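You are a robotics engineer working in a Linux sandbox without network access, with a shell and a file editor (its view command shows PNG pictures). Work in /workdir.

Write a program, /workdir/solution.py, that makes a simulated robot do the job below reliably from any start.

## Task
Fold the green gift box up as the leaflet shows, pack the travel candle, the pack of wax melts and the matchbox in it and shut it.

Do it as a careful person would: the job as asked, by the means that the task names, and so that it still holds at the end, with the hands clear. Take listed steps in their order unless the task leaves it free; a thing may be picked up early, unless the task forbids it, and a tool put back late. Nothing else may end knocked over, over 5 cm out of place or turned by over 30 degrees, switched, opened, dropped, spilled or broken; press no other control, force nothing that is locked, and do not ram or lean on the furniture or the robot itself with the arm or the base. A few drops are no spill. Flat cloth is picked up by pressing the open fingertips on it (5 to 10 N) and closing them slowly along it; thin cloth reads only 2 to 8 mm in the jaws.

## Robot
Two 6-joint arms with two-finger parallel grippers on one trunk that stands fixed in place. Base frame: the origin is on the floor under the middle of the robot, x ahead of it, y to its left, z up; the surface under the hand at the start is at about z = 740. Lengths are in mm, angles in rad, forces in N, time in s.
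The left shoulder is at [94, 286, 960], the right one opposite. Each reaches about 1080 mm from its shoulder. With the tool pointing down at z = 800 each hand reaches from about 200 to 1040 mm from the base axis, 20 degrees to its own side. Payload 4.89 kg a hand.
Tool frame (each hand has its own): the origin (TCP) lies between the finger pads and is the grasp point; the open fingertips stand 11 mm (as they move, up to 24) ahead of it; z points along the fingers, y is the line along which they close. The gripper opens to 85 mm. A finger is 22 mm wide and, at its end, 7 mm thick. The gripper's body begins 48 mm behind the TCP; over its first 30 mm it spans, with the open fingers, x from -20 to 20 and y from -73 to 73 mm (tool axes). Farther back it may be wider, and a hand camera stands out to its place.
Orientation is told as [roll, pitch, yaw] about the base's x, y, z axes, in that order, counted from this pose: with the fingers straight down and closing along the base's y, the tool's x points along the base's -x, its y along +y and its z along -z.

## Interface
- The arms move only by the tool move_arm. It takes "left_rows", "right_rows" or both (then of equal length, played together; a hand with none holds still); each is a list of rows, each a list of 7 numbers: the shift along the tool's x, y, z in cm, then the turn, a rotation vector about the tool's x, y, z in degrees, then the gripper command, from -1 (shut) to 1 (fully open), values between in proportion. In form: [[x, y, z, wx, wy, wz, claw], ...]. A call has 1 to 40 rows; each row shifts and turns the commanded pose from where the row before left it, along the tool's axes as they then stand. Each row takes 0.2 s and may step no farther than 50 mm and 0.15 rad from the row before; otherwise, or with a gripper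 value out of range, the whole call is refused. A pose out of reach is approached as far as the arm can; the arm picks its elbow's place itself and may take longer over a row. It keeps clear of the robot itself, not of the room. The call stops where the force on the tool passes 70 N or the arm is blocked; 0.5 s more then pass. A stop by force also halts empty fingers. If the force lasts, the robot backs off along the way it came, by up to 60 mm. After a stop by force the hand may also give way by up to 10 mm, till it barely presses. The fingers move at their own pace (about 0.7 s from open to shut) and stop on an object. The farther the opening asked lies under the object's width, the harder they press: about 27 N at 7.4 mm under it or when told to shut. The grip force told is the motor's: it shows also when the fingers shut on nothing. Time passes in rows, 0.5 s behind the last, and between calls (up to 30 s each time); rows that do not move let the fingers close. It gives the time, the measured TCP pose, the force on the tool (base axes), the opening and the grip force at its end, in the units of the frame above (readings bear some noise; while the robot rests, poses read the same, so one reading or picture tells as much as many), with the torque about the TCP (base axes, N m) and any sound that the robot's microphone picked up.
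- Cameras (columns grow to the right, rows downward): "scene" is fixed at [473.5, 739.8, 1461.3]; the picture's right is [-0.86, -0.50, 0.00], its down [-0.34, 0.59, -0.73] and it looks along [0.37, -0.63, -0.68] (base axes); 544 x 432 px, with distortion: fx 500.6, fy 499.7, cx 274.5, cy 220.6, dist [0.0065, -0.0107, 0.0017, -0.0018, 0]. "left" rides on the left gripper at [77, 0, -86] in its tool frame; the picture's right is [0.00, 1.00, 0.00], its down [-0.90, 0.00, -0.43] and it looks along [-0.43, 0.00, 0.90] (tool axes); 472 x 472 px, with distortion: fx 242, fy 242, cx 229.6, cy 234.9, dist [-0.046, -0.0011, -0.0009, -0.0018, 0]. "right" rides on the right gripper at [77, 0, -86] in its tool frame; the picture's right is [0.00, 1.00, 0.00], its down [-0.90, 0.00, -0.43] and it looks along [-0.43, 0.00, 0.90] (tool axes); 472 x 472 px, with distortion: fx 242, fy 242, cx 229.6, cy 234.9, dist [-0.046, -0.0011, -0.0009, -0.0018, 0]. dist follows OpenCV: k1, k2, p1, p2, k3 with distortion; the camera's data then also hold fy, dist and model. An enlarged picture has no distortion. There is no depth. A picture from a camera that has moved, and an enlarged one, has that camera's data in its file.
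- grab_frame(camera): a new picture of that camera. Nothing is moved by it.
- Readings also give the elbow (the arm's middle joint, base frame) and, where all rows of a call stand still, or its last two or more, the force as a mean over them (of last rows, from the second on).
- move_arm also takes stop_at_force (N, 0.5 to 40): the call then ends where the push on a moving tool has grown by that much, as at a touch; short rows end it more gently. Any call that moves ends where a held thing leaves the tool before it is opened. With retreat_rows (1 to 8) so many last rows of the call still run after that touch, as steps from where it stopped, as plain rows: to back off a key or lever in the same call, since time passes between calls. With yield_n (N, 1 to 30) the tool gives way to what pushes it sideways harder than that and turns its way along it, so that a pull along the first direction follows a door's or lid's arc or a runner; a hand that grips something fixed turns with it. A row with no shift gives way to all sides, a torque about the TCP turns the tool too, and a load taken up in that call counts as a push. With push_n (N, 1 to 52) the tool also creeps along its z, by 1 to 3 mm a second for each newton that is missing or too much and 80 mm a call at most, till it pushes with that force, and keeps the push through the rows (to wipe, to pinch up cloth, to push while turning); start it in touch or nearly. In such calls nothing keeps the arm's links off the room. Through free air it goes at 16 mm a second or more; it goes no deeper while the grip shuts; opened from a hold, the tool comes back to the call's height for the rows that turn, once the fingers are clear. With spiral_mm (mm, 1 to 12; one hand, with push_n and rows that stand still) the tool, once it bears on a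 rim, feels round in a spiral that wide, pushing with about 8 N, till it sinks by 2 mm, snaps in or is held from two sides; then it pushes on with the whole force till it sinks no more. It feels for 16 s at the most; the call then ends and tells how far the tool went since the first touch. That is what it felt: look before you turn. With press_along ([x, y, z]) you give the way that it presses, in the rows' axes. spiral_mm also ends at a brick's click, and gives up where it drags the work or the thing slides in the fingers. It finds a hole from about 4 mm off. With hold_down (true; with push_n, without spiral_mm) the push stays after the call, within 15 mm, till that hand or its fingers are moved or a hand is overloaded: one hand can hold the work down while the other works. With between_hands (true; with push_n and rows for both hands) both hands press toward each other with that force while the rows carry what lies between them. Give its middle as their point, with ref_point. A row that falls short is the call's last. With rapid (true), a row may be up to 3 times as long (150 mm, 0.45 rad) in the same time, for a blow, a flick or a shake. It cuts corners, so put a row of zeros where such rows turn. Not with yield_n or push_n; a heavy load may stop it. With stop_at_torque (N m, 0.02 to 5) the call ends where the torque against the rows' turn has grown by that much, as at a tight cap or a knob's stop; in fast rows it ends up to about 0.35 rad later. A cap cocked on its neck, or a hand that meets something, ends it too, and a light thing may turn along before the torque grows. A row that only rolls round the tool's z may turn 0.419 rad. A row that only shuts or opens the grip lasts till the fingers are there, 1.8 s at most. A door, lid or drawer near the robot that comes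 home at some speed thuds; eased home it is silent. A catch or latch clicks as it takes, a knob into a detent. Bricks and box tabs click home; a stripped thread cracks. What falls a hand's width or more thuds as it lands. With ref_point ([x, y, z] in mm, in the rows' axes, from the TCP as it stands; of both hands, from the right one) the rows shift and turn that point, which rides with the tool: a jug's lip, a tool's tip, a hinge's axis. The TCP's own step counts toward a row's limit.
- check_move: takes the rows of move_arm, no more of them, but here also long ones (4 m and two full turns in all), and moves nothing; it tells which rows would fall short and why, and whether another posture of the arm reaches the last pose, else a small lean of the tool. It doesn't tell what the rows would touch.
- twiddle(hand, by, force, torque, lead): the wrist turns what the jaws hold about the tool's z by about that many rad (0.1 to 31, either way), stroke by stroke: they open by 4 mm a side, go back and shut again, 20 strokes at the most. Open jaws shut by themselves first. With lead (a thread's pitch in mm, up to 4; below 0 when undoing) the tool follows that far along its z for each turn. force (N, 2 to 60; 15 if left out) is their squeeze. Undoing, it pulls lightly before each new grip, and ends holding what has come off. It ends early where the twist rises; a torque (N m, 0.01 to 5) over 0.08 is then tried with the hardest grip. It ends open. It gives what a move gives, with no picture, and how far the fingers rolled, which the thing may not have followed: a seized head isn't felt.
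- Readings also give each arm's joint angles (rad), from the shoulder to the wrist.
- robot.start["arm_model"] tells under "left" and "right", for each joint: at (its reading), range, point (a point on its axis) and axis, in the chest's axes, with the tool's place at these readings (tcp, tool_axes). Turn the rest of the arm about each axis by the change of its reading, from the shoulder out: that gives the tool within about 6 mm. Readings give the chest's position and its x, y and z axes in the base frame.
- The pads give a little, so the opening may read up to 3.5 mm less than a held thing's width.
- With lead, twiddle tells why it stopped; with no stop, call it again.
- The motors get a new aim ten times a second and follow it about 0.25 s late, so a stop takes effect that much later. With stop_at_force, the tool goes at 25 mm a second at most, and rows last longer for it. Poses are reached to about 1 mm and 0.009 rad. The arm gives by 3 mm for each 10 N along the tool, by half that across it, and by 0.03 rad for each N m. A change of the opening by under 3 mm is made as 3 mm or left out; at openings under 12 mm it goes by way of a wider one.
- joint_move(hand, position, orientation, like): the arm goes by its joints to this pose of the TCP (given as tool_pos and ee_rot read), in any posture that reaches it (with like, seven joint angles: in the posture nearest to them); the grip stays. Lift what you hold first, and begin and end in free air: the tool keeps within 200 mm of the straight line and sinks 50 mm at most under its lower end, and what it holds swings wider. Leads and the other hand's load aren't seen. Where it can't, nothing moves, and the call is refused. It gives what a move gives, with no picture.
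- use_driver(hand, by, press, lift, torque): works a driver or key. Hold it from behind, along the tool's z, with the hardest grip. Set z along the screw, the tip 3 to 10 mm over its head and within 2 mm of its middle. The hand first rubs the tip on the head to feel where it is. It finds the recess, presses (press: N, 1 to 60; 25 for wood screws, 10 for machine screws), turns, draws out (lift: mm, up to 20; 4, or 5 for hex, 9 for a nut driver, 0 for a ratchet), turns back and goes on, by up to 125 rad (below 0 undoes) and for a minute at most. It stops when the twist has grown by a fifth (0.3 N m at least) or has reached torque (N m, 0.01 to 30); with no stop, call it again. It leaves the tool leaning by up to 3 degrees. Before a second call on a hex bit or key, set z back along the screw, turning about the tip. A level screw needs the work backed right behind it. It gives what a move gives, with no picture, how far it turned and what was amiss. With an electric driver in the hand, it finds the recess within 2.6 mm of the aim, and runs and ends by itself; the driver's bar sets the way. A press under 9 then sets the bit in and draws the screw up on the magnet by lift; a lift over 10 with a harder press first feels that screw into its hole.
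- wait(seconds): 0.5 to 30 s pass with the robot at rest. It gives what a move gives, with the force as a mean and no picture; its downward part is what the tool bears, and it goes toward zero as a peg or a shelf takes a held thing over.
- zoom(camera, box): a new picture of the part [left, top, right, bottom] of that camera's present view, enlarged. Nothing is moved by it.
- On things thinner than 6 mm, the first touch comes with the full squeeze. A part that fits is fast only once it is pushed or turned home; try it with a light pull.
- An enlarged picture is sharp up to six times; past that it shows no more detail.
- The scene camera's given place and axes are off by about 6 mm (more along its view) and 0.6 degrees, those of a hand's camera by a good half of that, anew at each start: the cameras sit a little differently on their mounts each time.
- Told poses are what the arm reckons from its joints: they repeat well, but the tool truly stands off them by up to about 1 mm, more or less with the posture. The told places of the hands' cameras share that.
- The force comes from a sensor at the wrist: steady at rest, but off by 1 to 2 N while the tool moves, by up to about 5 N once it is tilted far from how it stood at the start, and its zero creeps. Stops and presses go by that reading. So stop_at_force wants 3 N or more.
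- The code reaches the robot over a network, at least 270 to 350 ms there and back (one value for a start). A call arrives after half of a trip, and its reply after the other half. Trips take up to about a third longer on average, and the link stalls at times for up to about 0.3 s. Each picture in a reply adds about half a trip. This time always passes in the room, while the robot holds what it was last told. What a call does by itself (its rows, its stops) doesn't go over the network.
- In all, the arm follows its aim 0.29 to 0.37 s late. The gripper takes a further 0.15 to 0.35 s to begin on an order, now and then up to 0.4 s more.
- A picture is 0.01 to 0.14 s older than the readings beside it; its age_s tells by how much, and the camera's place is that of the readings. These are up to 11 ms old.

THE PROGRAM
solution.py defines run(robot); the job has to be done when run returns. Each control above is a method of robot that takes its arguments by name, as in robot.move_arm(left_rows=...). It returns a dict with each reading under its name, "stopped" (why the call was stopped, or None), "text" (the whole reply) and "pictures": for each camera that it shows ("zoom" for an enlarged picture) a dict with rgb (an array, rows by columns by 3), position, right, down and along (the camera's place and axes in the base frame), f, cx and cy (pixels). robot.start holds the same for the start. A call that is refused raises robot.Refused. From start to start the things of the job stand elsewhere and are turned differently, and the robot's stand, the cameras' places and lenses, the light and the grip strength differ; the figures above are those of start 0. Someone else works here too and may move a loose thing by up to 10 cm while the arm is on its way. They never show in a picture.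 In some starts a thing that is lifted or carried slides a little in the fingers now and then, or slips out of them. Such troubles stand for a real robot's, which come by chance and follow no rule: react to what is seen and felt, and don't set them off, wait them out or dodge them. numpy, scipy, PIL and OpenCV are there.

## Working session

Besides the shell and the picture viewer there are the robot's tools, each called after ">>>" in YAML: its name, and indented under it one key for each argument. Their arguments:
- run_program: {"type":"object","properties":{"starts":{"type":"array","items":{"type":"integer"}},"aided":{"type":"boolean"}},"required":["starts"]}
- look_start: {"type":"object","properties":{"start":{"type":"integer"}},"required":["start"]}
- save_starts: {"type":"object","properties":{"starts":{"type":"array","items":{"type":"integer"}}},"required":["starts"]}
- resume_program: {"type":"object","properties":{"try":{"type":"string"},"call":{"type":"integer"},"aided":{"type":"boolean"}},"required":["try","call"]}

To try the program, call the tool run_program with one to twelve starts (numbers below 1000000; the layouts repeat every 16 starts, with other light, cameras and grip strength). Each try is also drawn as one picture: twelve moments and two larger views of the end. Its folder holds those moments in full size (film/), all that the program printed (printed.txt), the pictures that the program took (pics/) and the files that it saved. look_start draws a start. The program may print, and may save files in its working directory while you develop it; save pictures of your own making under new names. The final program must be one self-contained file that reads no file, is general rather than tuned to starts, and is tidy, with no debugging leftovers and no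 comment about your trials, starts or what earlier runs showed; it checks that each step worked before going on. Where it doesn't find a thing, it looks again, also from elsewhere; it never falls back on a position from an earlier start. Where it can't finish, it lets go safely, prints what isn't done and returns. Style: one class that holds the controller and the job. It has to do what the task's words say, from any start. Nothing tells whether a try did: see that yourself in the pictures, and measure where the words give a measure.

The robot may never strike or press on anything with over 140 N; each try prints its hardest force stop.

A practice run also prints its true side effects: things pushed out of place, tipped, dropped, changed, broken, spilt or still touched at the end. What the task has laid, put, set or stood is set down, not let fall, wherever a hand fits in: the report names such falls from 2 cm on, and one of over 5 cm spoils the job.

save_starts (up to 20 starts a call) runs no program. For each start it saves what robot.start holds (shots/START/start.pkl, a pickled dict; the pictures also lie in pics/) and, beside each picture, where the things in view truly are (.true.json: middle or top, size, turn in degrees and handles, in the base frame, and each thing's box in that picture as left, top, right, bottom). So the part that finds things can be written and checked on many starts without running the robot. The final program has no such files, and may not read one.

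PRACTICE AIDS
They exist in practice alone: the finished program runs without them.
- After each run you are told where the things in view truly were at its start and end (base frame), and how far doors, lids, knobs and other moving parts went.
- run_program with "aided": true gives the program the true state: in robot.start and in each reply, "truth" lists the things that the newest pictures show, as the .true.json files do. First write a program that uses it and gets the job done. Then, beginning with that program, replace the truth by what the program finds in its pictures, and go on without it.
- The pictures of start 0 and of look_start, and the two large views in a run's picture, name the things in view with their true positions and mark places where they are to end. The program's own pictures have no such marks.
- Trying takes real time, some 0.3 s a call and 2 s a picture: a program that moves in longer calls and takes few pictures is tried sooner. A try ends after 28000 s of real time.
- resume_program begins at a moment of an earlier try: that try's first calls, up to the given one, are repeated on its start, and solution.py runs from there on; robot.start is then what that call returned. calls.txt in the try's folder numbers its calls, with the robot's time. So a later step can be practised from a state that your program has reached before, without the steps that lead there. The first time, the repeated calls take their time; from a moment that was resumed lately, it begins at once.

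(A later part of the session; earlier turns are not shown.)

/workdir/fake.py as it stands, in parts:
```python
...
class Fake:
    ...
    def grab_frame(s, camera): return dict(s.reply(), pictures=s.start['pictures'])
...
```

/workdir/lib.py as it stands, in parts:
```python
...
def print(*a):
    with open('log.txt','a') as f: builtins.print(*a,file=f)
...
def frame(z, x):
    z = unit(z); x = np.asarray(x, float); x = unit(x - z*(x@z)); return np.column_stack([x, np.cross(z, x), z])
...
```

View /tmp/a.png

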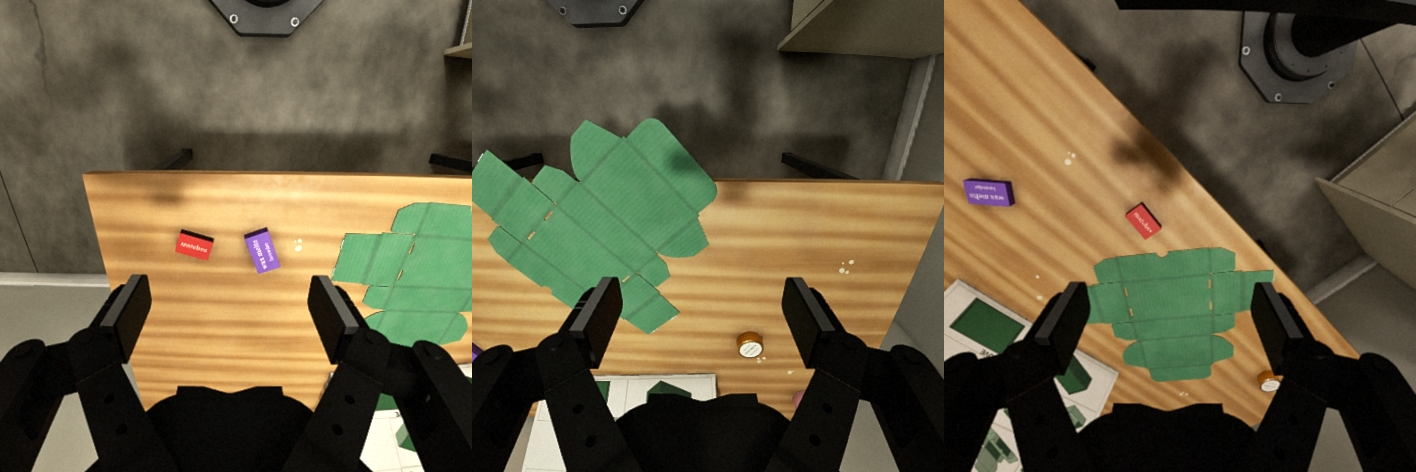

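```bash
cd /workdir; mkdir -p parts; cat > parts/a_head.py <<'E'
"""Folds a roll-end gift box from its flat blank, packs three things in it and shuts it."""
import itertools
import re

import cv2
import numpy as np
from scipy.optimize import least_squares
from scipy.spatial import cKDTree
from scipy.spatial.transform import Rotation

HANDS = ("left", "right")
SIDE = {"left": -1, "right": 1}
OTHER = {"left": "right", "right": "left"}
TOOL_DOWN = np.diag([-1.0, 1.0, -1.0])
X, Y, UP = np.eye(3)
TABLE_Z = 740.0

# The left arm; the right one is its mirror image.
ARM_BASE, UPPER_ARM, FOREARM, NECK, HAND = np.array([60.0, 420.0, 960.0]), 425.0, 392.0, 100.0, 242.0
SHOULDER_INSET, FOREARM_INSET, WRIST_INSET = 138.0, 7.0, 134.0
JOINT_LOW, JOINT_HIGH = np.array([[-2.9, -1.6, 0.22, -1.1, 0.3, -3.0], [2.9, 1.9, 2.75, 4.7, 2.84, 3.0]])

# The things in packing order: length, width, height, where each is set down and how far it is then pushed aside.
THINGS = {
    "travel candle": dict(size=(56, 56, 26), place=(18, 12), push=(27, 5), bite=11, offset=0),
    "pack of wax melts": dict(size=(72, 40, 18), place=(-26, 4), push=(-26, 0), bite=11, offset=0),
    "matchbox": dict(size=(56, 36, 17), place=(-5, -14), push=None, bite=9, offset=4),
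}

# The box, in its own frame: origin under the middle of its floor, x to the right, y towards the lid.
CARD = 1.5
HALF_X, HALF_Y, WALL = 90.7, 53.6, 60.0
EAR_X, WING_X, RIM = 88.4, 82.5, 4.7
LID_Y, TUCK_Y, BALANCE_Y = 113.6, 218.1, 57.0


def both_halves(half):
    return half + [(-x, y) for x, y in reversed(half)]


def strip(x0, y0, x1, y1):
    return [(x0, -y0), (x1, -y1), (x1, y1), (x0, y0)]


def blank_panels():
    """For each panel of the flat blank: the panel it hangs on, a point on its crease, the way it points, its outline."""
    ear = [(EAR_X, 56.5), (133, 56.5), (137, 60), (137, 97.5), (113.5, 111.5), (EAR_X, 112.5)]
    wing = [(WING_X, 114.5), (95, 118), (105, 123.5), (122, 141), (135.5, 159), (135.5, 195), (WING_X, 214)]
    tuck = [(78.5, TUCK_Y), (78.5, 252), (76, 262), (68, 270.5), (57, 273.5)]
    panels = {
        "floor": (None, (0, 0), (0, 1), both_halves([(HALF_X, -HALF_Y), (HALF_X, HALF_Y)])),
        "front": ("floor", (0, -HALF_Y), (0, -1), both_halves([(EAR_X, -HALF_Y), (EAR_X, -113), (10, -113), (7, -105)])),
        "back": ("floor", (0, HALF_Y), (0, 1), both_halves([(EAR_X, HALF_Y), (EAR_X, LID_Y)])),
        "lid": ("back", (0, LID_Y), (0, 1), both_halves([(83.5, LID_Y), (83.5, TUCK_Y)])),
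        "tuck": ("lid", (0, TUCK_Y), (0, 1), both_halves(tuck)),
    }
    for hand, side in SIDE.items():
        for name, parent, crease, outline in [
                ("front ear", "front", EAR_X, [(x, -y) for x, y in ear]), ("back ear", "back", EAR_X, ear),
                ("outer", "floor", HALF_X, strip(HALF_X, 54.5, 150.8, 54.5)),
                ("rim", hand + " outer", 150.8, strip(150.8, 54.5, 155.5, 52)),
                ("inner", hand + " rim", 155.5, strip(155.5, 51.5, 215, 48.5)), ("wing", "lid", WING_X, wing)]:
            panels[f"{hand} {name}"] = parent, (side * crease, 0), (side, 0), [(side * x, y) for x, y in outline]
    return panels


PANELS = blank_panels()


def vec(*values):
    return np.array(values, float)


def unit(v):
    return np.asarray(v, float) / np.linalg.norm(v, axis=-1, keepdims=True)


def dot(a, b):
    return np.sum(a * b, axis=-1)


def sin(degrees):
    return np.sin(np.radians(degrees))


def cos(degrees):
    return np.cos(np.radians(degrees))


def wrap(degrees):
    return (degrees + 180) % 360 - 180


def turn(axis, degrees):
    return cv2.Rodrigues(unit(axis) * np.radians(degrees))[0]


def rigid(position=(0, 0, 0), axes=np.eye(3)):
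    pose = np.eye(4)
    pose[:3, :3], pose[:3, 3] = axes, position
    return pose


def flat(x, y, heading=0.0, z=0.0):
    return rigid((x, y, z), turn(UP, heading))


def hinge(point, axis, degrees):
    """The motion that turns space about a line."""
    axes = turn(axis, degrees)
    return rigid(np.asarray(point, float) - axes @ point, axes)


def carry(pose, points):
    return np.asarray(points, float) @ pose[:3, :3].T + pose[:3, 3]


def within(frame, pose):
    """A pose as seen from a frame."""
    return np.linalg.solve(frame, pose)


def shifted(pose, by):
    return rigid(by) @ pose


def backed(pose, by):
    return pose @ rigid((0, 0, -by))


def heading_of(pose):
    return np.degrees(np.arctan2(pose[1, 0], pose[0, 0]))


def gap(a, b):
    return np.linalg.norm(a[:3, 3] - b[:3, 3])


def turn_between(a, b):
    return Rotation.from_matrix(a[:3, :3].T @ b[:3, :3]).as_rotvec()


def blend(a, b, share):
    return rigid(a[:3, 3] + share * (b[:3, 3] - a[:3, 3]), a[:3, :3] @ cv2.Rodrigues(share * turn_between(a, b))[0])


def tip_ahead(opening):
    """How far the fingertips stand ahead of the tool's origin."""
    return np.interp(opening, [0, 20, 40, 60, 85], [24, 24, 22.2, 18.6, 11])


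def tool(tip, along, camera, opening=0.0, finger=None):
    """The tool pose that points along `along`, camera to the side of `camera`, with `tip` between the
    fingertips or, given `finger`, at the inner edge of the fingertip that lies on that side."""
    z = unit(along)
    x = unit(np.asarray(camera, float) - z * (z @ camera))
    y = np.cross(z, x)
    origin = np.asarray(tip, float) - tip_ahead(opening) * z
    if finger is not None:
        origin = origin - np.sign(y @ finger) * y * opening / 2
    return rigid(origin, np.column_stack([x, y, z]))


def touching(panel, spot, along, camera):
    """The pose of a shut hand whose fingertips touch the outer face of a panel at `spot` (as on the flat blank)."""
    pose = tool((0, 0, 0), along, camera)
    corners = carry(pose, [(x * sx, y * sy, z) for sx in (-1, 1) for sy in (-1, 1)
                           for x, y, z in ((11, 0, 24), (11, 5.8, 24), (7, 13, 17.5))])
    inward = panel[:3, 2]
    depth = corners @ inward
    weights = np.exp((depth - depth.max()) / 2.5)
    contact = weights @ corners / weights.sum()
    contact += inward * (depth.max() - contact @ inward)
    return shifted(pose, carry(panel, (*spot, 0)) - contact)


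def folded(name, angles):
    """Where a panel of the flat blank goes when the creases stand at `angles`."""
    parent, crease, (dx, dy), _ = PANELS[name]
    if parent is None:
        return np.eye(4)
    return folded(parent, angles) @ hinge((*crease, CARD / 2), (dy, -dx, 0), angles.get(name, 0.0))


def outline_of(name):
    return np.array([(x, y, CARD / 2) for x, y in PANELS[name][3]])


def edge_points(name, spacing):
    """Points along a panel's outline, and the outline's direction at each."""
    points, ways, corners = [], [], outline_of(name)
    for a, b in zip(corners, np.roll(corners, -1, 0)):
        count = max(1, round(np.linalg.norm(b - a) / spacing))
        points += [a + (b - a) * (k + 0.5) / count for k in range(count)]
        ways += [unit(b - a)] * count
    return np.array(points), np.array(ways)


def face_points(name):
    """Points all over a panel."""
    edge = edge_points(name, 12)[0]
    return np.vstack([edge.mean(0) + share * (edge - edge.mean(0)) for share in (1.0, 0.7, 0.35)])


EDGES = {name: edge_points(name, 5) for name in PANELS}
FACES = {name: face_points(name) for name in PANELS}


def card_points(angles):
    return np.vstack([carry(folded(name, angles), points) for name, points in FACES.items()])


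def solve_arm(hand, poses):
    """The elbow-up joint angles for tool poses; a row of NaN for a pose out of reach."""
    poses = np.reshape(poses, (-1, 4, 4)) * vec(1, -SIDE[hand], 1, 1)[:, None]
    x, z = poses[:, :3, 0], poses[:, :3, 2]
    wrist = poses[:, :3, 3] - HAND * z - ARM_BASE
    with np.errstate(invalid="ignore"):
        bearing = np.arctan2(wrist[:, 1], wrist[:, 0]) + np.arcsin(WRIST_INSET / np.hypot(wrist[:, 0], wrist[:, 1]))
        out = np.outer(np.cos(bearing), X) + np.outer(np.sin(bearing), Y)
        across = np.cross(UP, out)
        neck = unit(np.cross(z, across))
        far, high = dot(wrist - NECK * neck, out), (wrist - NECK * neck)[:, 2]
        elbow = np.arccos((far ** 2 + high ** 2 - UPPER_ARM ** 2 - FOREARM ** 2) / (2 * UPPER_ARM * FOREARM))
        shoulder = np.arctan2(far, high) - np.arctan2(FOREARM * np.sin(elbow), UPPER_ARM + FOREARM * np.cos(elbow))
        joints = np.column_stack([-bearing, shoulder, elbow, shoulder + elbow + np.arctan2(neck[:, 2], dot(neck, out)),
                                  np.arccos(-dot(z, across)), np.arctan2(dot(np.cross(neck, x), z), -dot(neck, x))])
    joints[~((joints > JOINT_LOW) & (joints < JOINT_HIGH)).all(1)] = np.nan
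    return joints


def place_arm(hand, joints, opening=85.0):
    """The tool poses at these joint angles, and for each the balls (x, y, z, radius) that enclose the arm."""
    bearing, shoulder, elbow, pitch, tilt, roll = np.reshape(joints, (-1, 6)).T[:, :, None]
    out = np.cos(bearing) * X - np.sin(bearing) * Y
    across = np.cross(UP, out)
    start = ARM_BASE - SHOULDER_INSET * across
    bend = start + UPPER_ARM * (np.sin(shoulder) * out + np.cos(shoulder) * UP)
    inner_bend = bend + (SHOULDER_INSET - FOREARM_INSET) * across
    end = inner_bend + FOREARM * (np.sin(shoulder + elbow) * out + np.cos(shoulder + elbow) * UP)
    nape = end - (WRIST_INSET - FOREARM_INSET) * across
    neck = np.cos(pitch - shoulder - elbow) * out + np.sin(pitch - shoulder - elbow) * UP
    z = np.sin(tilt) * np.cross(across, neck) - np.cos(tilt) * across
    x = np.sin(roll) * np.cross(z, neck) - np.cos(roll) * neck
    y, tcp = np.cross(z, x), nape + NECK * neck + HAND * z
    links = [(start, bend, 62, 6), (bend - 20 * across, inner_bend, 62, 3), (inner_bend, end, 48, 8),
             (end + 15 * across, nape, 45, 4), (nape - 20 * neck, nape + NECK * neck, 45, 3),
             (tcp - 275 * z, tcp - 100 * z, 43, 6), (tcp - 35 * x - 102 * z, tcp + 78 * x - 100 * z, 24, 4),
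             (tcp - 50 * y - 66 * z, tcp + 50 * y - 66 * z, 25, 4)]
    for way in (-1, 1):
        tip = tcp + way * (opening / 2 + 3) * y + (tip_ahead(opening) - 10) * z
        links.append((tip, tip + way * 7 * y - 42 * z, 13, 3))
    mirror = vec(1, -SIDE[hand], 1)
    balls = np.concatenate([np.dstack([np.linspace(a, b, count, axis=1) * mirror, np.full((len(a), count), radius)])
                            for a, b, radius, count in links], axis=1)
    poses = np.tile(np.eye(4), (len(tcp), 1, 1))
    poses[:, :3] = np.stack([x * mirror, np.cross(z * mirror, x * mirror), z * mirror, tcp * mirror], axis=2)
    return poses, balls


def room_between(balls, others):
    """For each posture of an arm, the least distance to any of the other balls."""
    others = np.reshape(others, (-1, 4))
    apart = np.linalg.norm(balls[:, :, None, :3] - others[:, :3], axis=3) - balls[:, :, None, 3] - others[:, 3]
    return apart.min(axis=(1, 2))


def reachable(hand, poses):
    return not np.isnan(solve_arm(hand, poses)).any()
E
cat > /tmp/k.py <<'E'
import pickle
exec(open('/workdir/parts/a_head.py').read())
np.set_printoptions(precision=3,suppress=True,linewidth=200)
import glob
R=[pickle.load(open(f'/workdir/shots/{n}/start.pkl','rb')) for n in (0,13)]+[pickle.load(open(f,'rb'))[0]['now'] for f in glob.glob('/workdir/runs/0[23]*/mark_*.pkl')]
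w=[0,0,0]
for s in R:
    for h in HANDS:
        P=rigid(s[h+'_tool_pos'],Rotation.from_euler('xyz',s[h+'_ee_rot']).as_matrix()@TOOL_DOWN); q=np.delete(s[h+'_joint angles'],2)
        Q=solve_arm(h,P)[0]; P2=place_arm(h,Q)[0][0]; P3=place_arm(h,q)[0][0]
        e=[np.abs(Q-q).max(),np.abs(P2-P).max(),gap(P3,P)]
        if not e[0]<.02: print(h,q,Q)
        w=np.fmax(w,e)
print(w,len(R))
E
python3 /tmp/k.py
```

```text
[0.005 0.    1.624] 31
```

>>> save_starts:
  starts: [16,17,19,24,29,30,41,1029,2002,3006,50011,777777]

```text
shots/16: start.pkl, pics/000_scene.true.json, pics/000_right.true.json, pics/000_left.true.json
shots/17: start.pkl, pics/000_scene.true.json, pics/000_right.true.json, pics/000_left.true.json
shots/19: start.pkl, pics/000_scene.true.json, pics/000_right.true.json, pics/000_left.true.json
shots/24: start.pkl, pics/000_scene.true.json, pics/000_right.true.json, pics/000_left.true.json
shots/29: start.pkl, pics/000_scene.true.json, pics/000_right.true.json, pics/000_left.true.json
shots/30: start.pkl, pics/000_scene.true.json, pics/000_right.true.json, pics/000_left.true.json
shots/41: start.pkl, pics/000_scene.true.json, pics/000_right.true.json, pics/000_left.true.json
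shots/1029: start.pkl, pics/000_scene.true.json, pics/000_right.true.json, pics/000_left.true.json
shots/2002: start.pkl, pics/000_scene.true.json, pics/000_right.true.json, pics/000_left.true.json
shots/3006: start.pkl, pics/000_scene.true.json, pics/000_right.true.json, pics/000_left.true.json
shots/50011: start.pkl, pics/000_scene.true.json, pics/000_right.true.json, pics/000_left.true.json
shots/777777: start.pkl, pics/000_scene.true.json, pics/000_right.true.json, pics/000_left.true.json
```

```bash
cd /workdir; python3 - <<'E'
import pickle,json,glob,numpy as np
for d in sorted(glob.glob('shots/*'),key=lambda x:int(x[6:])):
    s=pickle.load(open(d+'/start.pkl','rb')); T={}
    for c in ('scene','left','right'):
        for t in json.load(open(f'{d}/pics/000_{c}.true.json'))['things']: T[t['name']]=t
    b=T['green gift box']; n=int(d[6:])
    print(n,n%16,s['chest position'],b['centre'],b['yaw'],b['size'],T['matchbox']['centre'],s['pictures']['left']['rgb'].shape[:2],s['pictures']['left']['f'],s['pictures']['scene']['rgb'].shape[:2],round(s['pictures']['scene']['f']),s['pictures']['left'].get('model'),s['pictures']['scene'].get('model'))
E
```

```text
0 0 [-0.1, -0.0, 960.1] [723.0, 197.0, 741.0] -80.0 [181.0, 107.0, 2.0] [899.0, -40.0, 748.0] (472, 472) 242.0 (432, 544) 501 radial radial
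1 1 [-0.2, -0.0, 960.0] [770.0, 216.0, 741.0] -126.0 [181.0, 107.0, 2.0] [940.0, -135.0, 748.0] (472, 472) 242.0 (432, 544) 553 radial radial
2 2 [0.2, -0.0, 960.0] [767.0, 232.0, 741.0] -102.0 [181.0, 107.0, 2.0] [907.0, -194.0, 748.0] (472, 472) 242.0 (432, 544) 423 radial radial
3 3 [-0.1, -0.2, 960.1] [780.0, 157.0, 741.0] 42.0 [181.0, 107.0, 2.0] [910.0, -184.0, 748.0] (472, 472) 242.0 (432, 544) 509 radial radial
4 4 [-0.0, 0.1, 960.0] [759.0, 210.0, 741.0] -83.0 [181.0, 107.0, 2.0] [711.0, -110.0, 748.0] (472, 472) 242.0 (432, 544) 509 radial radial
5 5 [0.1, -0.1, 960.3] [749.0, 281.0, 741.0] -94.0 [181.0, 107.0, 2.0] [705.0, -183.0, 748.0] (472, 472) 242.0 (432, 544) 587 radial radial
6 6 [0.1, 0.0, 959.9] [744.0, 217.0, 741.0] -105.0 [181.0, 107.0, 2.0] [962.0, -208.0, 748.0] (472, 472) 242.0 (432, 544) 587 radial radial
7 7 [0.1, 0.1, 960.1] [780.0, 54.0, 741.0] -71.0 [181.0, 107.0, 2.0] [722.0, -204.0, 748.0] (472, 472) 242.0 (432, 544) 483 radial radial
8 8 [0.1, 0.0, 959.9] [754.0, 198.0, 741.0] -150.0 [181.0, 107.0, 2.0] [623.0, -9.0, 748.0] (472, 472) 242.0 (432, 544) 523 radial radial
9 9 [-0.1, -0.2, 959.9] [833.0, 138.0, 741.0] 55.0 [181.0, 107.0, 2.0] [932.0, -132.0, 748.0] (472, 472) 242.0 (432, 544) 571 radial radial
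10 10 [0.0, -0.1, 960.0] [728.0, 94.0, 741.0] -67.0 [181.0, 107.0, 2.0] [641.0, -277.0, 748.0] (472, 472) 242.0 (432, 544) 559 radial radial
11 11 [0.0, -0.0, 959.9] [748.0, 208.0, 741.0] -73.0 [181.0, 107.0, 2.0] [910.0, -59.0, 748.0] (472, 472) 242.0 (432, 544) 452 radial radial
12 12 [-0.1, 0.0, 960.1] [721.0, 20.0, 741.0] -88.0 [181.0, 107.0, 2.0] [844.0, -174.0, 748.0] (472, 472) 242.0 (432, 544) 576 radial radial
13 13 [-0.0, -0.4, 959.9] [639.0, -489.0, 741.0] -83.0 [181.0, 107.0, 2.0] [459.0, -533.0, 748.0] (472, 472) 242.0 (432, 544) 574 radial radial
14 14 [-0.0, -0.1, 960.1] [760.0, -353.0, 741.0] -86.0 [181.0, 107.0, 2.0] [565.0, -361.0, 748.0] (472, 472) 242.0 (432, 544) 492 radial radial
15 15 [-0.1, -0.0, 960.0] [755.0, 193.0, 741.0] -33.0 [181.0, 107.0, 2.0] [779.0, -209.0, 748.0] (472, 472) 242.0 (432, 544) 393 radial radial
16 0 [-0.1, 0.0, 960.0] [723.0, 197.0, 741.0] -80.0 [181.0, 107.0, 2.0] [899.0, -40.0, 748.0] (472, 472) 242.0 (432, 544) 587 radial radial
17 1 [-0.1, 0.1, 959.9] [770.0, 216.0, 741.0] -126.0 [181.0, 107.0, 2.0] [940.0, -135.0, 748.0] (472, 472) 242.0 (432, 544) 463 radial radial
19 3 [0.1, -0.0, 959.9] [780.0, 157.0, 741.0] 42.0 [181.0, 107.0, 2.0] [910.0, -184.0, 748.0] (472, 472) 242.0 (432, 544) 587 radial radial
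24 8 [0.1, 0.1, 959.9] [754.0, 198.0, 741.0] -150.0 [181.0, 107.0, 2.0] [623.0, -9.0, 748.0] (472, 472) 242.0 (432, 544) 478 radial radial
29 13 [-0.1, -0.1, 960.1] [639.0, -489.0, 741.0] -83.0 [181.0, 107.0, 2.0] [459.0, -533.0, 748.0] (472, 472) 242.0 (432, 544) 528 radial radial
30 14 [-0.1, -0.1, 959.8] [760.0, -353.0, 741.0] -86.0 [181.0, 107.0, 2.0] [565.0, -361.0, 748.0] (472, 472) 242.0 (432, 544) 522 radial radial
41 9 [-0.0, 0.1, 960.2] [833.0, 138.0, 741.0] 55.0 [181.0, 107.0, 2.0] [932.0, -132.0, 748.0] (472, 472) 242.0 (432, 544) 479 radial radial
1029 5 [0.1, -0.2, 960.0] [749.0, 281.0, 741.0] -94.0 [181.0, 107.0, 2.0] [705.0, -183.0, 748.0] (472, 472) 242.0 (432, 544) 414 radial radial
2002 2 [0.2, -0.0, 960.0] [767.0, 232.0, 741.0] -102.0 [181.0, 107.0, 2.0] [907.0, -194.0, 748.0] (472, 472) 242.0 (432, 544) 421 radial radial
3006 14 [-0.1, -0.0, 959.9] [760.0, -353.0, 741.0] -86.0 [181.0, 107.0, 2.0] [565.0, -361.0, 748.0] (472, 472) 242.0 (432, 544) 420 radial radial
50011 11 [0.1, -0.0, 959.9] [748.0, 208.0, 741.0] -73.0 [181.0, 107.0, 2.0] [910.0, -59.0, 748.0] (472, 472) 242.0 (432, 544) 475 radial radial
777777 1 [-0.1, 0.0, 960.0] [770.0, 216.0, 741.0] -126.0 [181.0, 107.0, 2.0] [940.0, -135.0, 748.0] (472, 472) 242.0 (432, 544) 554 radial radial
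```

```bash
cd /workdir; cat > /tmp/col2.py <<'E'
import pickle,glob,numpy as np,cv2
rows=[];ims=[]
for d in sorted(glob.glob('/workdir/shots/*'),key=lambda x:int(x[15:])):
    s=pickle.load(open(d+'/start.pkl','rb'))
    for c in ('scene','left','right'):
        p=s['pictures'][c]; L=np.log(cv2.GaussianBlur(p['rgb'].astype('f4'),(0,0),.7)+8); w=L[...,0]-L[...,2]; u=L[...,0]-L[...,1]
        m=(np.exp(L.max(2))>50)&(u>0)
        h=np.histogram(w[m],60,(0,1.2))[0].astype(float); rows.append(np.repeat(np.sqrt(h/h.max())[None],5,0))
a=cv2.applyColorMap((np.repeat(np.vstack(rows),8,1)*255).astype('u1'),cv2.COLORMAP_VIRIDIS)
for t in np.arange(.1,1.2,.1): cv2.line(a,(int(t/1.2*480),0),(int(t/1.2*480),8 if abs(t-.5)>.01 else 500),(255,255,255))
s=pickle.load(open('/workdir/shots/2/start.pkl','rb')); p=s['pictures']['scene']; L=np.log(cv2.GaussianBlur(p['rgb'].astype('f4'),(0,0),.7)+8); w=L[...,0]-L[...,2]
b=cv2.applyColorMap((np.clip(w/1.2,0,1)*255).astype('u1'),cv2.COLORMAP_JET)[:420]
cv2.imwrite('/tmp/a.png',np.hstack([a,b]))
E
python3 /tmp/col2.py
```

```text
(no output)
```

View /tmp/a.png

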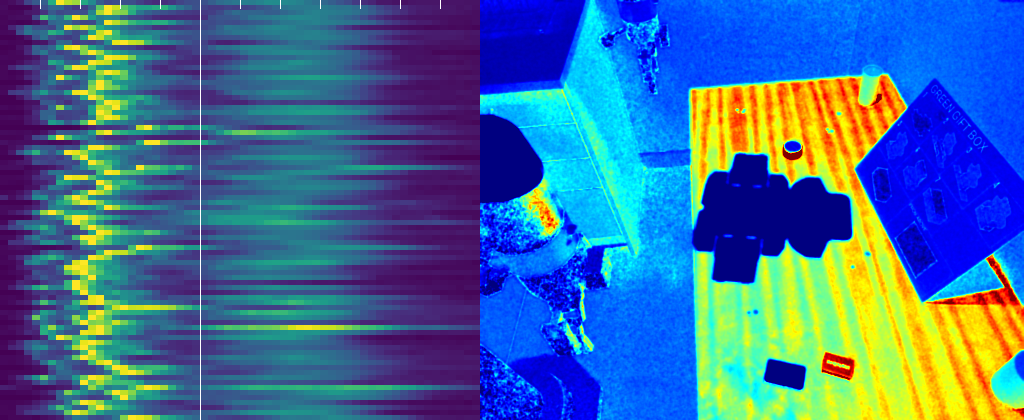

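```bash
cd /workdir; cat >> parts/a_head.py <<'E'


def is_card(colour):
    return (colour[..., 0] < -0.17) & (colour[..., 1] < -0.08)


def is_wood(colour):
    red, blue, value = np.moveaxis(colour, -1, 0)
    return (red > 0) & (red < 0.6) & (blue < -0.25) & (value > 30) & (red - blue > np.interp(value, [80, 180], [0.6, 0.42]))


def is_thing(name, colour):
    """The melts are purple, the matchbox is red, and the candle tin has a white label on top."""
    red, blue, value = np.moveaxis(colour, -1, 0)
    if name == "pack of wax melts":
        return (red > 0.08) & (blue > 0.18) & (value > 40)
    if name == "matchbox":
        return (red > 0.58) & (blue > -0.5) & (red + blue > 0.3) & (value > 50)
    return (abs(red - 0.04) < 0.13) & (abs(blue + 0.08) < 0.19) & (value > 105)


def grid(xs, ys, z=0.0):
    return np.dstack([*np.meshgrid(xs, ys), np.full((len(ys), len(xs)), z)])


def disc(radius):
    return cv2.getStructuringElement(cv2.MORPH_ELLIPSE, (2 * round(radius) + 1,) * 2)
E
cat > parts/d_see.py <<'E'

    # ------------------------------------------------------------------ seeing

    def view(self, camera, picture=None):
        """A picture, with how much redder and bluer than green, and how bright, each pixel is."""
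        picture = picture or self.robot.grab_frame(camera=camera)["pictures"][camera]
        light = np.log(cv2.GaussianBlur(picture["rgb"].astype(np.float32), (0, 0), 0.7) + 8)
        colour = np.dstack([light[..., 0] - light[..., 1], light[..., 2] - light[..., 1], np.exp(light.max(2))])
        told = rigid(picture["position"], np.column_stack([picture[k] for k in ("right", "down", "along")]))
        return dict(picture, camera=camera, colour=colour, told=told)

    def eye(self, view):
        return view["told"] @ self.mount[view["camera"]]

    def project(self, view, points):
        local = carry(np.linalg.inv(self.eye(view)), points)
        x, y = (local[..., k] / np.maximum(local[..., 2], 1e-3) for k in (0, 1))
        x, y = np.clip(x, -1.6, 1.6), np.clip(y, -1.6, 1.6)
        k1, k2, p1, p2, k3 = view.get("dist", np.zeros(5))
        r2 = x * x + y * y
        gain = 1 + r2 * (k1 + r2 * (k2 + r2 * k3))
        x, y = x * gain + 2 * p1 * x * y + p2 * (r2 + 2 * x * x), y * gain + p1 * (r2 + 2 * y * y) + 2 * p2 * x * y
        return np.stack([view["cx"] + view["f"] * x, view["cy"] + view.get("fy", view["f"]) * y], axis=-1)

    @staticmethod
    def sample(view, pixels):
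        return cv2.remap(view["colour"], pixels.astype(np.float32), None, cv2.INTER_LINEAR)

    def colours(self, view, points):
        return self.sample(view, self.project(view, points))

    def find_table(self, views):
        """The table's frame (x along the near edge, y away from the robot), its ends and its bare places."""
        points = grid(np.arange(0, 1500, 5.0), np.arange(-1300, 1300, 5.0), TABLE_Z)
        seen = [self.colours(view, points) for view in views]
        wood = np.uint8(np.any([cv2.morphologyEx(np.uint8(is_wood(c)), cv2.MORPH_OPEN, disc(3)) for c in seen], axis=0))
        count, labels, stats, _ = cv2.connectedComponentsWithStats(cv2.morphologyEx(wood, cv2.MORPH_CLOSE, disc(4)))
        if count < 2 or stats[1:, cv2.CC_STAT_AREA].max() < 4000:
            return False
        top = labels == 1 + stats[1:, cv2.CC_STAT_AREA].argmax()
        floor = np.any([(c[..., 2] > 30) & ~is_card(c) for c in seen], axis=0) & ~top
        rim = points[top & (cv2.erode(np.uint8(top), disc(1)) == 0) & (cv2.dilate(np.uint8(floor), disc(1)) > 0)]
        best = 0
        for heading in np.arange(-160, -20, 0.5):
            inward = flat(0, 0, heading)[:3, 1]
            depth = rim @ inward
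            near = np.percentile(points[top][::7] @ inward, 1)
            for offset in np.arange(near - 30, near + 30, 3):
                on_edge = abs(depth - offset) < 6
                if on_edge.sum() > best:
                    best, edge = on_edge.sum(), rim[on_edge, :2]
        if best < 50:
            return False
        dx, dy, x, y = cv2.fitLine(np.float32(edge), cv2.DIST_HUBER, 0, 0.01, 0.01).ravel()
        self.table = flat(x, y, np.degrees(np.arctan2(dy, dx)) + 180 * (dy > 0), TABLE_Z)
        self.ends = np.percentile(carry(np.linalg.inv(self.table), points[top])[:, 0], [0.3, 99.7])
        self.wood = points[top]
        return True

    def find_blank(self, views):
        """The rough pose of the flat blank, or None."""
        xs, ys = np.arange(0, 1500, 6.0), np.arange(-1200, 1200, 6.0)
        seen = [self.colours(view, grid(xs, ys, TABLE_Z + CARD)) for view in views]
        votes = np.float32(np.where(np.any([is_wood(c) for c in seen], axis=0), -1,
                                    np.any([is_card(c) for c in seen], axis=0)))
        best, pose = 0.55, None
        for heading in range(0, 360, 4):
            shape = np.zeros((101, 101), np.float32)
            for name in PANELS:
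                cv2.fillPoly(shape, [np.int32(np.round(carry(flat(300, 300, heading), outline_of(name))[:, :2] / 6))], 1)
            _, score, _, (column, row) = cv2.minMaxLoc(cv2.filter2D(votes, -1, shape / shape.sum(),
                                                                    borderType=cv2.BORDER_CONSTANT))
            if score > best:
                best, pose = score, flat(xs[column], ys[row], heading, TABLE_Z)
        return pose

    def outline_matches(self, view, box, angles, reach):
        """Pairs the card's outline, as the model has it, with green edges up to `reach` pixels away. Gives the
        matched points' indices, edge pixels and outward normals, and how many points were in plain view."""
        frames = {name: box @ folded(name, angles) for name in PANELS}
        shape = np.zeros(view["colour"].shape[:2], np.uint8)
        for name, frame in frames.items():
            cv2.fillPoly(shape, [np.int32(self.project(view, carry(frame, FACES[name][:len(FACES[name]) // 3])) * 8)], 1,
                         shift=3)
            cv2.fillPoly(shape, [np.int32(self.project(view, carry(frame, outline_of(name))) * 8)], 1, shift=3)
        pixels, ahead = (self.project(view, np.vstack([carry(frames[name], points + step * ways)
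                                                       for name, (points, ways) in EDGES.items()])) for step in (0, 1))
        normals = unit((ahead - pixels)[:, ::-1] * (1, -1) + 1e-9)
        sides = np.float32(pixels[:, None] + normals[:, None] * vec(-5, -2.5, 2.5, 5)[:, None])
        covered = cv2.remap(shape, sides, None, cv2.INTER_NEAREST) > 0
        index = np.flatnonzero((covered == (1, 1, 0, 0)).all(1) | (covered == (0, 0, 1, 1)).all(1))
        if len(index) == 0:
            return index, pixels[index], normals[index], 0
        pixels, normals = pixels[index], normals[index] * np.where(covered[index, :1], 1, -1)
        steps = np.arange(-reach - 3, reach + 3.1, 0.5)
        colour = self.sample(view, pixels[:, None] + normals[:, None] * steps[:, None])
        card, lit = is_card(colour), colour[..., 2] > 32
        green = np.clip(0.1 - colour[..., 0], 0, 0.5)
        fall = green[:, :-12] + green[:, 3:-9] - green[:, 9:-3] - green[:, 12:]
        fall *= card[:, :-12] & ~card[:, 12:] & lit[:, 12:]
        at = (fall * (1 - 0.4 * abs(steps[6:-6]) / reach)).argmax(1)
        rows = np.arange(len(index))[:, None]
        found = fall[rows[:, 0], at] > 0.3
        slope = np.maximum(0, -np.diff(green[rows, at[:, None] + np.arange(13)])) ** 2 + 1e-9
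        offset = steps[at] + slope @ (np.arange(12) / 2 + 0.25) / slope.sum(1)
        middle = len(steps) // 2
        plain = (lit | card)[:, middle - 6] & lit[:, middle + 6]
        return index[found], (pixels + normals * offset[:, None])[found], normals[found], plain.sum()

    def fit_box(self, views, box, creases=(), cameras=(), reaches=(16, 8, 4, 3)):
        """Fits the box's pose, the named creases and the named cameras' mounts to the card's outline in the views.
        Returns the pose, the angles and the share of the outline that agrees."""
        def unpack(values):
            for camera, error in zip(cameras, values[4 + len(creases):].reshape(-1, 6)):
                self.mount[camera] = rigid(error[:3], cv2.Rodrigues(np.radians(error[3:]))[0])
            bent = {name: self.angles.get(name, 0.0) + change for name, change in zip(creases, values[4:])}
            return box @ flat(*values[:3]), {**self.angles, **bent}

        def misses(values):
            pose, angles = unpack(values)
            points = np.vstack([carry(pose @ folded(name, angles), EDGES[name][0]) for name in PANELS])
            return np.concatenate([dot(self.project(view, points[index]) - pixels, normals) + values[3]
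                                   for view, (index, pixels, normals, _) in zip(views, matches)])

        def cost(values):
            miss = misses(values)
            return np.r_[np.sign(miss) * scale * np.sqrt(np.log1p((miss / scale) ** 2)), 2 * values / spread]

        spread = np.r_[60, 60, 20, 0.5, [12] * len(creases), np.tile([3, 3, 3, 0.35, 0.35, 0.35], len(cameras))]
        values = np.zeros(len(spread))
        for reach in reaches:
            matches, scale = [self.outline_matches(view, *unpack(values), reach) for view in views], reach / 4
            values = least_squares(cost, values, max_nfev=15).x
        agree = np.sum(abs(misses(values)) < 1.5) / max(60, sum(match[3] for match in matches))
        return *unpack(values), agree

    def spot_thing(self, name, view, near=None):
        """The pose of a thing's middle, x along its length, and how well it shows; or None."""
        length, width, height = THINGS[name]["size"]
        cell = 2.0 if near is None else 1.0
        if near is None:
            xs, ys = np.arange(self.ends[0], self.ends[1], cell), np.arange(-20, 640, cell)
            points = carry(self.table, grid(xs, ys, height))
        else:
            points = grid(*(np.arange(-170, 170, cell) + near[k, 3] for k in (0, 1)), TABLE_Z + height)
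        colour = self.colours(view, points)
        mask = cv2.morphologyEx(np.uint8(is_thing(name, colour)), cv2.MORPH_CLOSE, disc(5 / cell))
        mask = cv2.morphologyEx(mask, cv2.MORPH_OPEN, disc(4 / cell))
        best = None
        for contour in cv2.findContours(mask, cv2.RETR_EXTERNAL, cv2.CHAIN_APPROX_NONE)[0]:
            rim = points[contour[:, 0, 1], contour[:, 0, 0], :2]
            (x, y), sides, heading = cv2.minAreaRect(np.float32(rim))
            away = vec(x, y, TABLE_Z + height) - self.eye(view)[:3, 3]
            expected, filled = (length, width), 1.0
            if name == "travel candle":
                ring = carry(flat(x, y, z=TABLE_Z + height), [[(27 * cos(a), 27 * sin(a), 0) for a in range(0, 360, 10)]])
                ring = self.colours(view, ring)
                if np.mean(ring[..., 1] < -0.35) < 0.5:
                    continue
                expected, filled = (LABEL, LABEL), np.pi / 4
            slack = 5 + height * np.hypot(*away[:2]) / abs(away[2]) * (name != "travel candle")
            miss = np.abs(vec(max(sides), min(sides)) + cell - expected).max()
            fill = cv2.contourArea(contour) * cell ** 2 / (filled * sides[0] * sides[1] + 1e-6)
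            if miss < slack + 3 and fill > 0.75:
                worth = view["f"] / np.linalg.norm(away) / (slack + miss)
                if best is None or worth > best[1]:
                    best = flat(x, y, heading + 90 * (sides[0] < sides[1]), TABLE_Z + height / 2), worth
        return best
E
sed -i 's/^# The box, in its own frame/LABEL = 47.0\n\n&/' parts/a_head.py
cat > /tmp/v1.py <<'E'
import pickle,json,glob,time,sys
exec(open('/workdir/parts/a_head.py').read()+'\nclass J:\n'+open('/workdir/parts/d_see.py').read())
np.set_printoptions(precision=1,suppress=True,linewidth=200)
tabs={}
for d in sorted(glob.glob('/workdir/shots/*'),key=lambda x:(int(x[15:])%16,int(x[15:]))):
    s=pickle.load(open(d+'/start.pkl','rb')); T={}; n=int(d[15:])
    for c in ('scene','left','right'):
        for t in json.load(open(f'{d}/pics/000_{c}.true.json'))['things']: T[t['name']]=t
    j=J(); j.mount={c:np.eye(4) for c in s['pictures']}; j.angles={}
    V=[j.view(c,p) for c,p in s['pictures'].items()]; t0=time.time()
    ok=j.find_table(V); t1=time.time(); b=j.find_blank(V); t2=time.time(); tb=T['green gift box']; TB=flat(*tb['centre'][:2],tb['yaw'],740)
    out=f"{n} tab {heading_of(j.table):.1f} d={j.table[:2,3]@j.table[:2,1]:.0f} len={j.ends[1]-j.ends[0]:.0f} "
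    E=lambda b:'%.0f,%.0f,%.1f'%(*within(TB,b)[:2,3],heading_of(within(TB,b)))
    if b is not None:
        b2,_,q=j.fit_box(V,b); out+=f'box {E(b)} > {E(b2)} q={q:.2f} '
    t3=time.time()
    for name in THINGS:
        F=[f for f in (j.spot_thing(name,v) for v in V) if f]
        if not F: out+=name[-5:]+' NONE '; continue
        p=max(F,key=lambda f:f[1])[0]; t=T[name]; out+=f"{name[-5:]}{len(F)} {np.hypot(*(p[:2,3]-t['centre'][:2])):.0f}/{max(np.hypot(*(f[0][:2,3]-t['centre'][:2])) for f in F):.0f}"+(f",{wrap(2*(heading_of(p)-t['yaw']))/2:.0f} " if 'candle' not in name else ' ')
    print(out); tabs[n]=(j.table,j.ends)
print(t1-t0,t2-t1,t3-t2,time.time()-t3); pickle.dump(tabs,open('/tmp/tabs.pkl','wb'))
E
python3 /tmp/v1.py
```

```text
0 tab -89.7 d=583 len=1187 box -2,-3,-0.0 > -2,-4,-0.4 q=0.69 andle2 4/4 melts2 7/15,-1 chbox2 7/9,1 
16 tab -90.3 d=581 len=1198 box 6,8,-0.0 > 1,0,-0.4 q=0.51 andle2 12/12 melts1 10/10,-2 chbox3 12/12,-1 
1 tab -89.9 d=586 len=1186 box -2,3,-2.0 > -2,1,0.1 q=0.63 andle2 11/11 melts3 6/8,-1 chbox3 2/14,1 
17 tab -90.7 d=582 len=1190 box -2,3,-2.0 > -1,-2,-0.1 q=0.45 andle2 14/14 melts3 8/18,-0 chbox2 8/21,0 
777777 tab -90.5 d=581 len=1187 box 1,-2,2.0 > -4,-3,0.4 q=0.69 andle2 11/11 melts2 9/9,1 chbox3 5/16,-1 
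2 tab -90.4 d=626 len=1208 box -3,6,-2.0 > -2,-1,-0.1 q=0.59 andle2 21/21 melts2 17/17,1 chbox2 19/19,0 
2002 tab -87.3 d=620 len=1188 box 17,-2,2.0 > 3,-2,0.1 q=0.52 andle2 24/24 melts2 11/11,1 chbox2 11/11,0 
3 tab -90.6 d=633 len=1212 box -5,3,-2.0 > 1,1,-0.7 q=0.66 andle2 15/15 melts2 11/15,-1 chbox2 5/12,-4 
19 tab -91.1 d=611 len=1205 box -22,2,-2.0 > -4,0,-0.9 q=0.55 andle2 4/23 melts2 20/53,1 chbox1 19/19,2 
4 tab -90.0 d=580 len=1210 box 6,-4,-1.0 > 3,-4,0.0 q=0.73 andle2 4/13 melts2 11/11,-0 chbox2 8/10,1 
5 tab -90.0 d=589 len=1185 box 5,1,2.0 > 4,2,0.5 q=0.57 andle2 7/7 melts2 5/28,-0 chbox2 1/23,-0 
1029 tab -89.6 d=584 len=1196 box -1,1,2.0 > -4,5,0.3 q=0.66 andle2 7/13 melts2 1/3,-0 chbox2 4/5,-0 
6 tab -90.9 d=623 len=1260 box 1,0,1.0 > 2,1,-0.1 q=0.55 andle2 6/45 melts1 21/21,0 chbox1 24/24,0 
7 tab -91.0 d=581 len=1199 box 8,4,-1.0 > 4,-2,-1.0 q=0.53 andle1 3/3 melts2 10/19,0 chbox2 6/9,0 
8 tab -134.1 d=294 len=1219 box -2,1,-2.0 > -9,-3,0.4 q=0.63 andle1 14/14 melts2 9/9,1 chbox2 7/7,0 
24 tab -134.4 d=293 len=1164 box -5,-4,-2.0 > -2,-0,0.5 q=0.63 andle2 4/4 melts2 19/21,0 chbox2 11/15,-0 
9 tab -89.9 d=626 len=1200 box -3,4,1.0 > 1,1,0.5 q=0.71 andle2 3/3 melts3 12/18,0 chbox3 10/118,-1 
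41 tab -90.7 d=632 len=1189 box -8,1,1.0 > -4,-2,-0.2 q=0.60 andle2 17/17 melts2 10/10,-0 chbox2 11/11,1 
10 tab -90.0 d=585 len=580 box 5,2,-1.0 > 1,-0,0.7 q=0.49 andle1 10/10 melts NONE chbox NONE 
11 tab -90.0 d=580 len=1205 box 3,-5,1.0 > -2,-4,0.2 q=0.83 andle2 3/3 melts2 7/7,-1 chbox2 6/14,-0 
50011 tab -90.4 d=581 len=1214 box 3,-5,1.0 > -2,-2,0.3 q=0.74 andle2 3/4 melts2 11/11,-0 chbox2 3/18,1 
12 tab -89.9 d=585 len=1181 box -4,-1,0.0 > -1,-2,-0.3 q=0.76 andle2 3/11 melts2 7/18,-1 chbox2 4/13,-0 
13 tab -134.0 d=582 len=1092 box -3,3,-1.0 > -6,1,-0.6 q=0.67 andle2 5/6 melts2 9/9,0 chbox2 2/6,-0 
29 tab -134.3 d=580 len=1189 box 3,-3,-1.0 > 3,-2,-0.5 q=0.67 andle3 4/15 melts2 14/14,1 chbox2 8/8,0 
14 tab -133.8 d=594 len=1192 box -11,3,-2.0 > -8,6,0.1 q=0.54 andle1 13/13 melts1 6/6,0 chbox2 9/9,0 
30 tab -134.3 d=576 len=1184 box 7,-4,2.0 > 2,-5,0.2 q=0.69 andle1 5/5 melts2 4/10,-0 chbox3 5/10,-1 
3006 tab -134.7 d=578 len=1223 box 0,-10,-2.0 > 5,-5,-0.0 q=0.48 andle2 11/11 melts2 6/14,-1 chbox2 9/16,-0 
15 tab -89.9 d=575 len=1195 box -12,-2,-3.0 > -7,-1,0.3 q=0.63 andle1 8/8 melts2 4/20,-1 chbox2 4/21,-0 
0.2347729206085205 0.44549036026000977 0.30464935302734375 0.0991365909576416
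```

```bash
cd /workdir; cat > /tmp/cab.py <<'E'
import pickle
exec(open('/workdir/parts/a_head.py').read())
np.set_printoptions(precision=0,suppress=True)
tabs=pickle.load(open('/tmp/tabs.pkl','rb'))
def ray(n,c,u,v):
    p=pickle.load(open(f'/workdir/shots/{n}/start.pkl','rb'))['pictures'][c]; T,e=tabs[n]
    T=T@flat(e[1]-600,0)
    x,y=cv2.undistortPoints(np.float32([[[u,v]]]),np.array([[p['f'],0,p['cx']],[0,p['fy'],p['cy']],[0,0,1]]),p['dist']).ravel()
    I=np.linalg.inv(T); print(n,'bases',carry(I,[(60,420,960),(60,-420,960)]).round().tolist()); return carry(I,p['position']),I[:3,:3]@unit(x*p['right']+y*p['down']+p['along'])
for R in ([ray(3,'left',307,50),ray(5,'right',446,53),ray(13,'right',372,180)],[ray(2,'scene',(838-760)/380*544,58/302*432),ray(6,'scene',(776-760)/380*544,(400-302)/302*432)]):
    A=sum(np.eye(3)-np.outer(d,d) for o,d in R); b=sum((np.eye(3)-np.outer(d,d))@o for o,d in R); P=np.linalg.solve(A,b); print(P,[np.linalg.norm(np.cross(P-o,d)).round() for o,d in R])
o,d=ray(2,'scene',(838-760)/380*544,58/302*432); print([o+d*(z-o[2])/d[2] for z in (100,160,200)])
ray(8,'scene',1,1);ray(14,'scene',1,1)
E
python3 /tmp/cab.py
```

```text
3 bases [[-235.0, -577.0, 220.0], [605.0, -569.0, 220.0]]
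5 bases [[-166.0, -529.0, 220.0], [674.0, -529.0, 220.0]]
13 bases [[-206.0, -830.0, 220.0], [399.0, -247.0, 220.0]]
2 bases [[-211.0, -570.0, 220.0], [629.0, -563.0, 220.0]]
6 bases [[-216.0, -569.0, 220.0], [624.0, -556.0, 220.0]]
[-502. -352. -831.] [np.float64(18.0), np.float64(35.0), np.float64(51.0)]
[-697. -340.   17.] [np.float64(40.0), np.float64(40.0)]
2 bases [[-211.0, -570.0, 220.0], [629.0, -563.0, 220.0]]
[array([-502., -257.,  100.]), array([-403., -226.,  160.]), array([-337., -206.,  200.])]
8 bases [[396.0, -543.0, 220.0], [999.0, 41.0, 220.0]]
14 bases [[-98.0, -841.0, 220.0], [509.0, -260.0, 220.0]]
```

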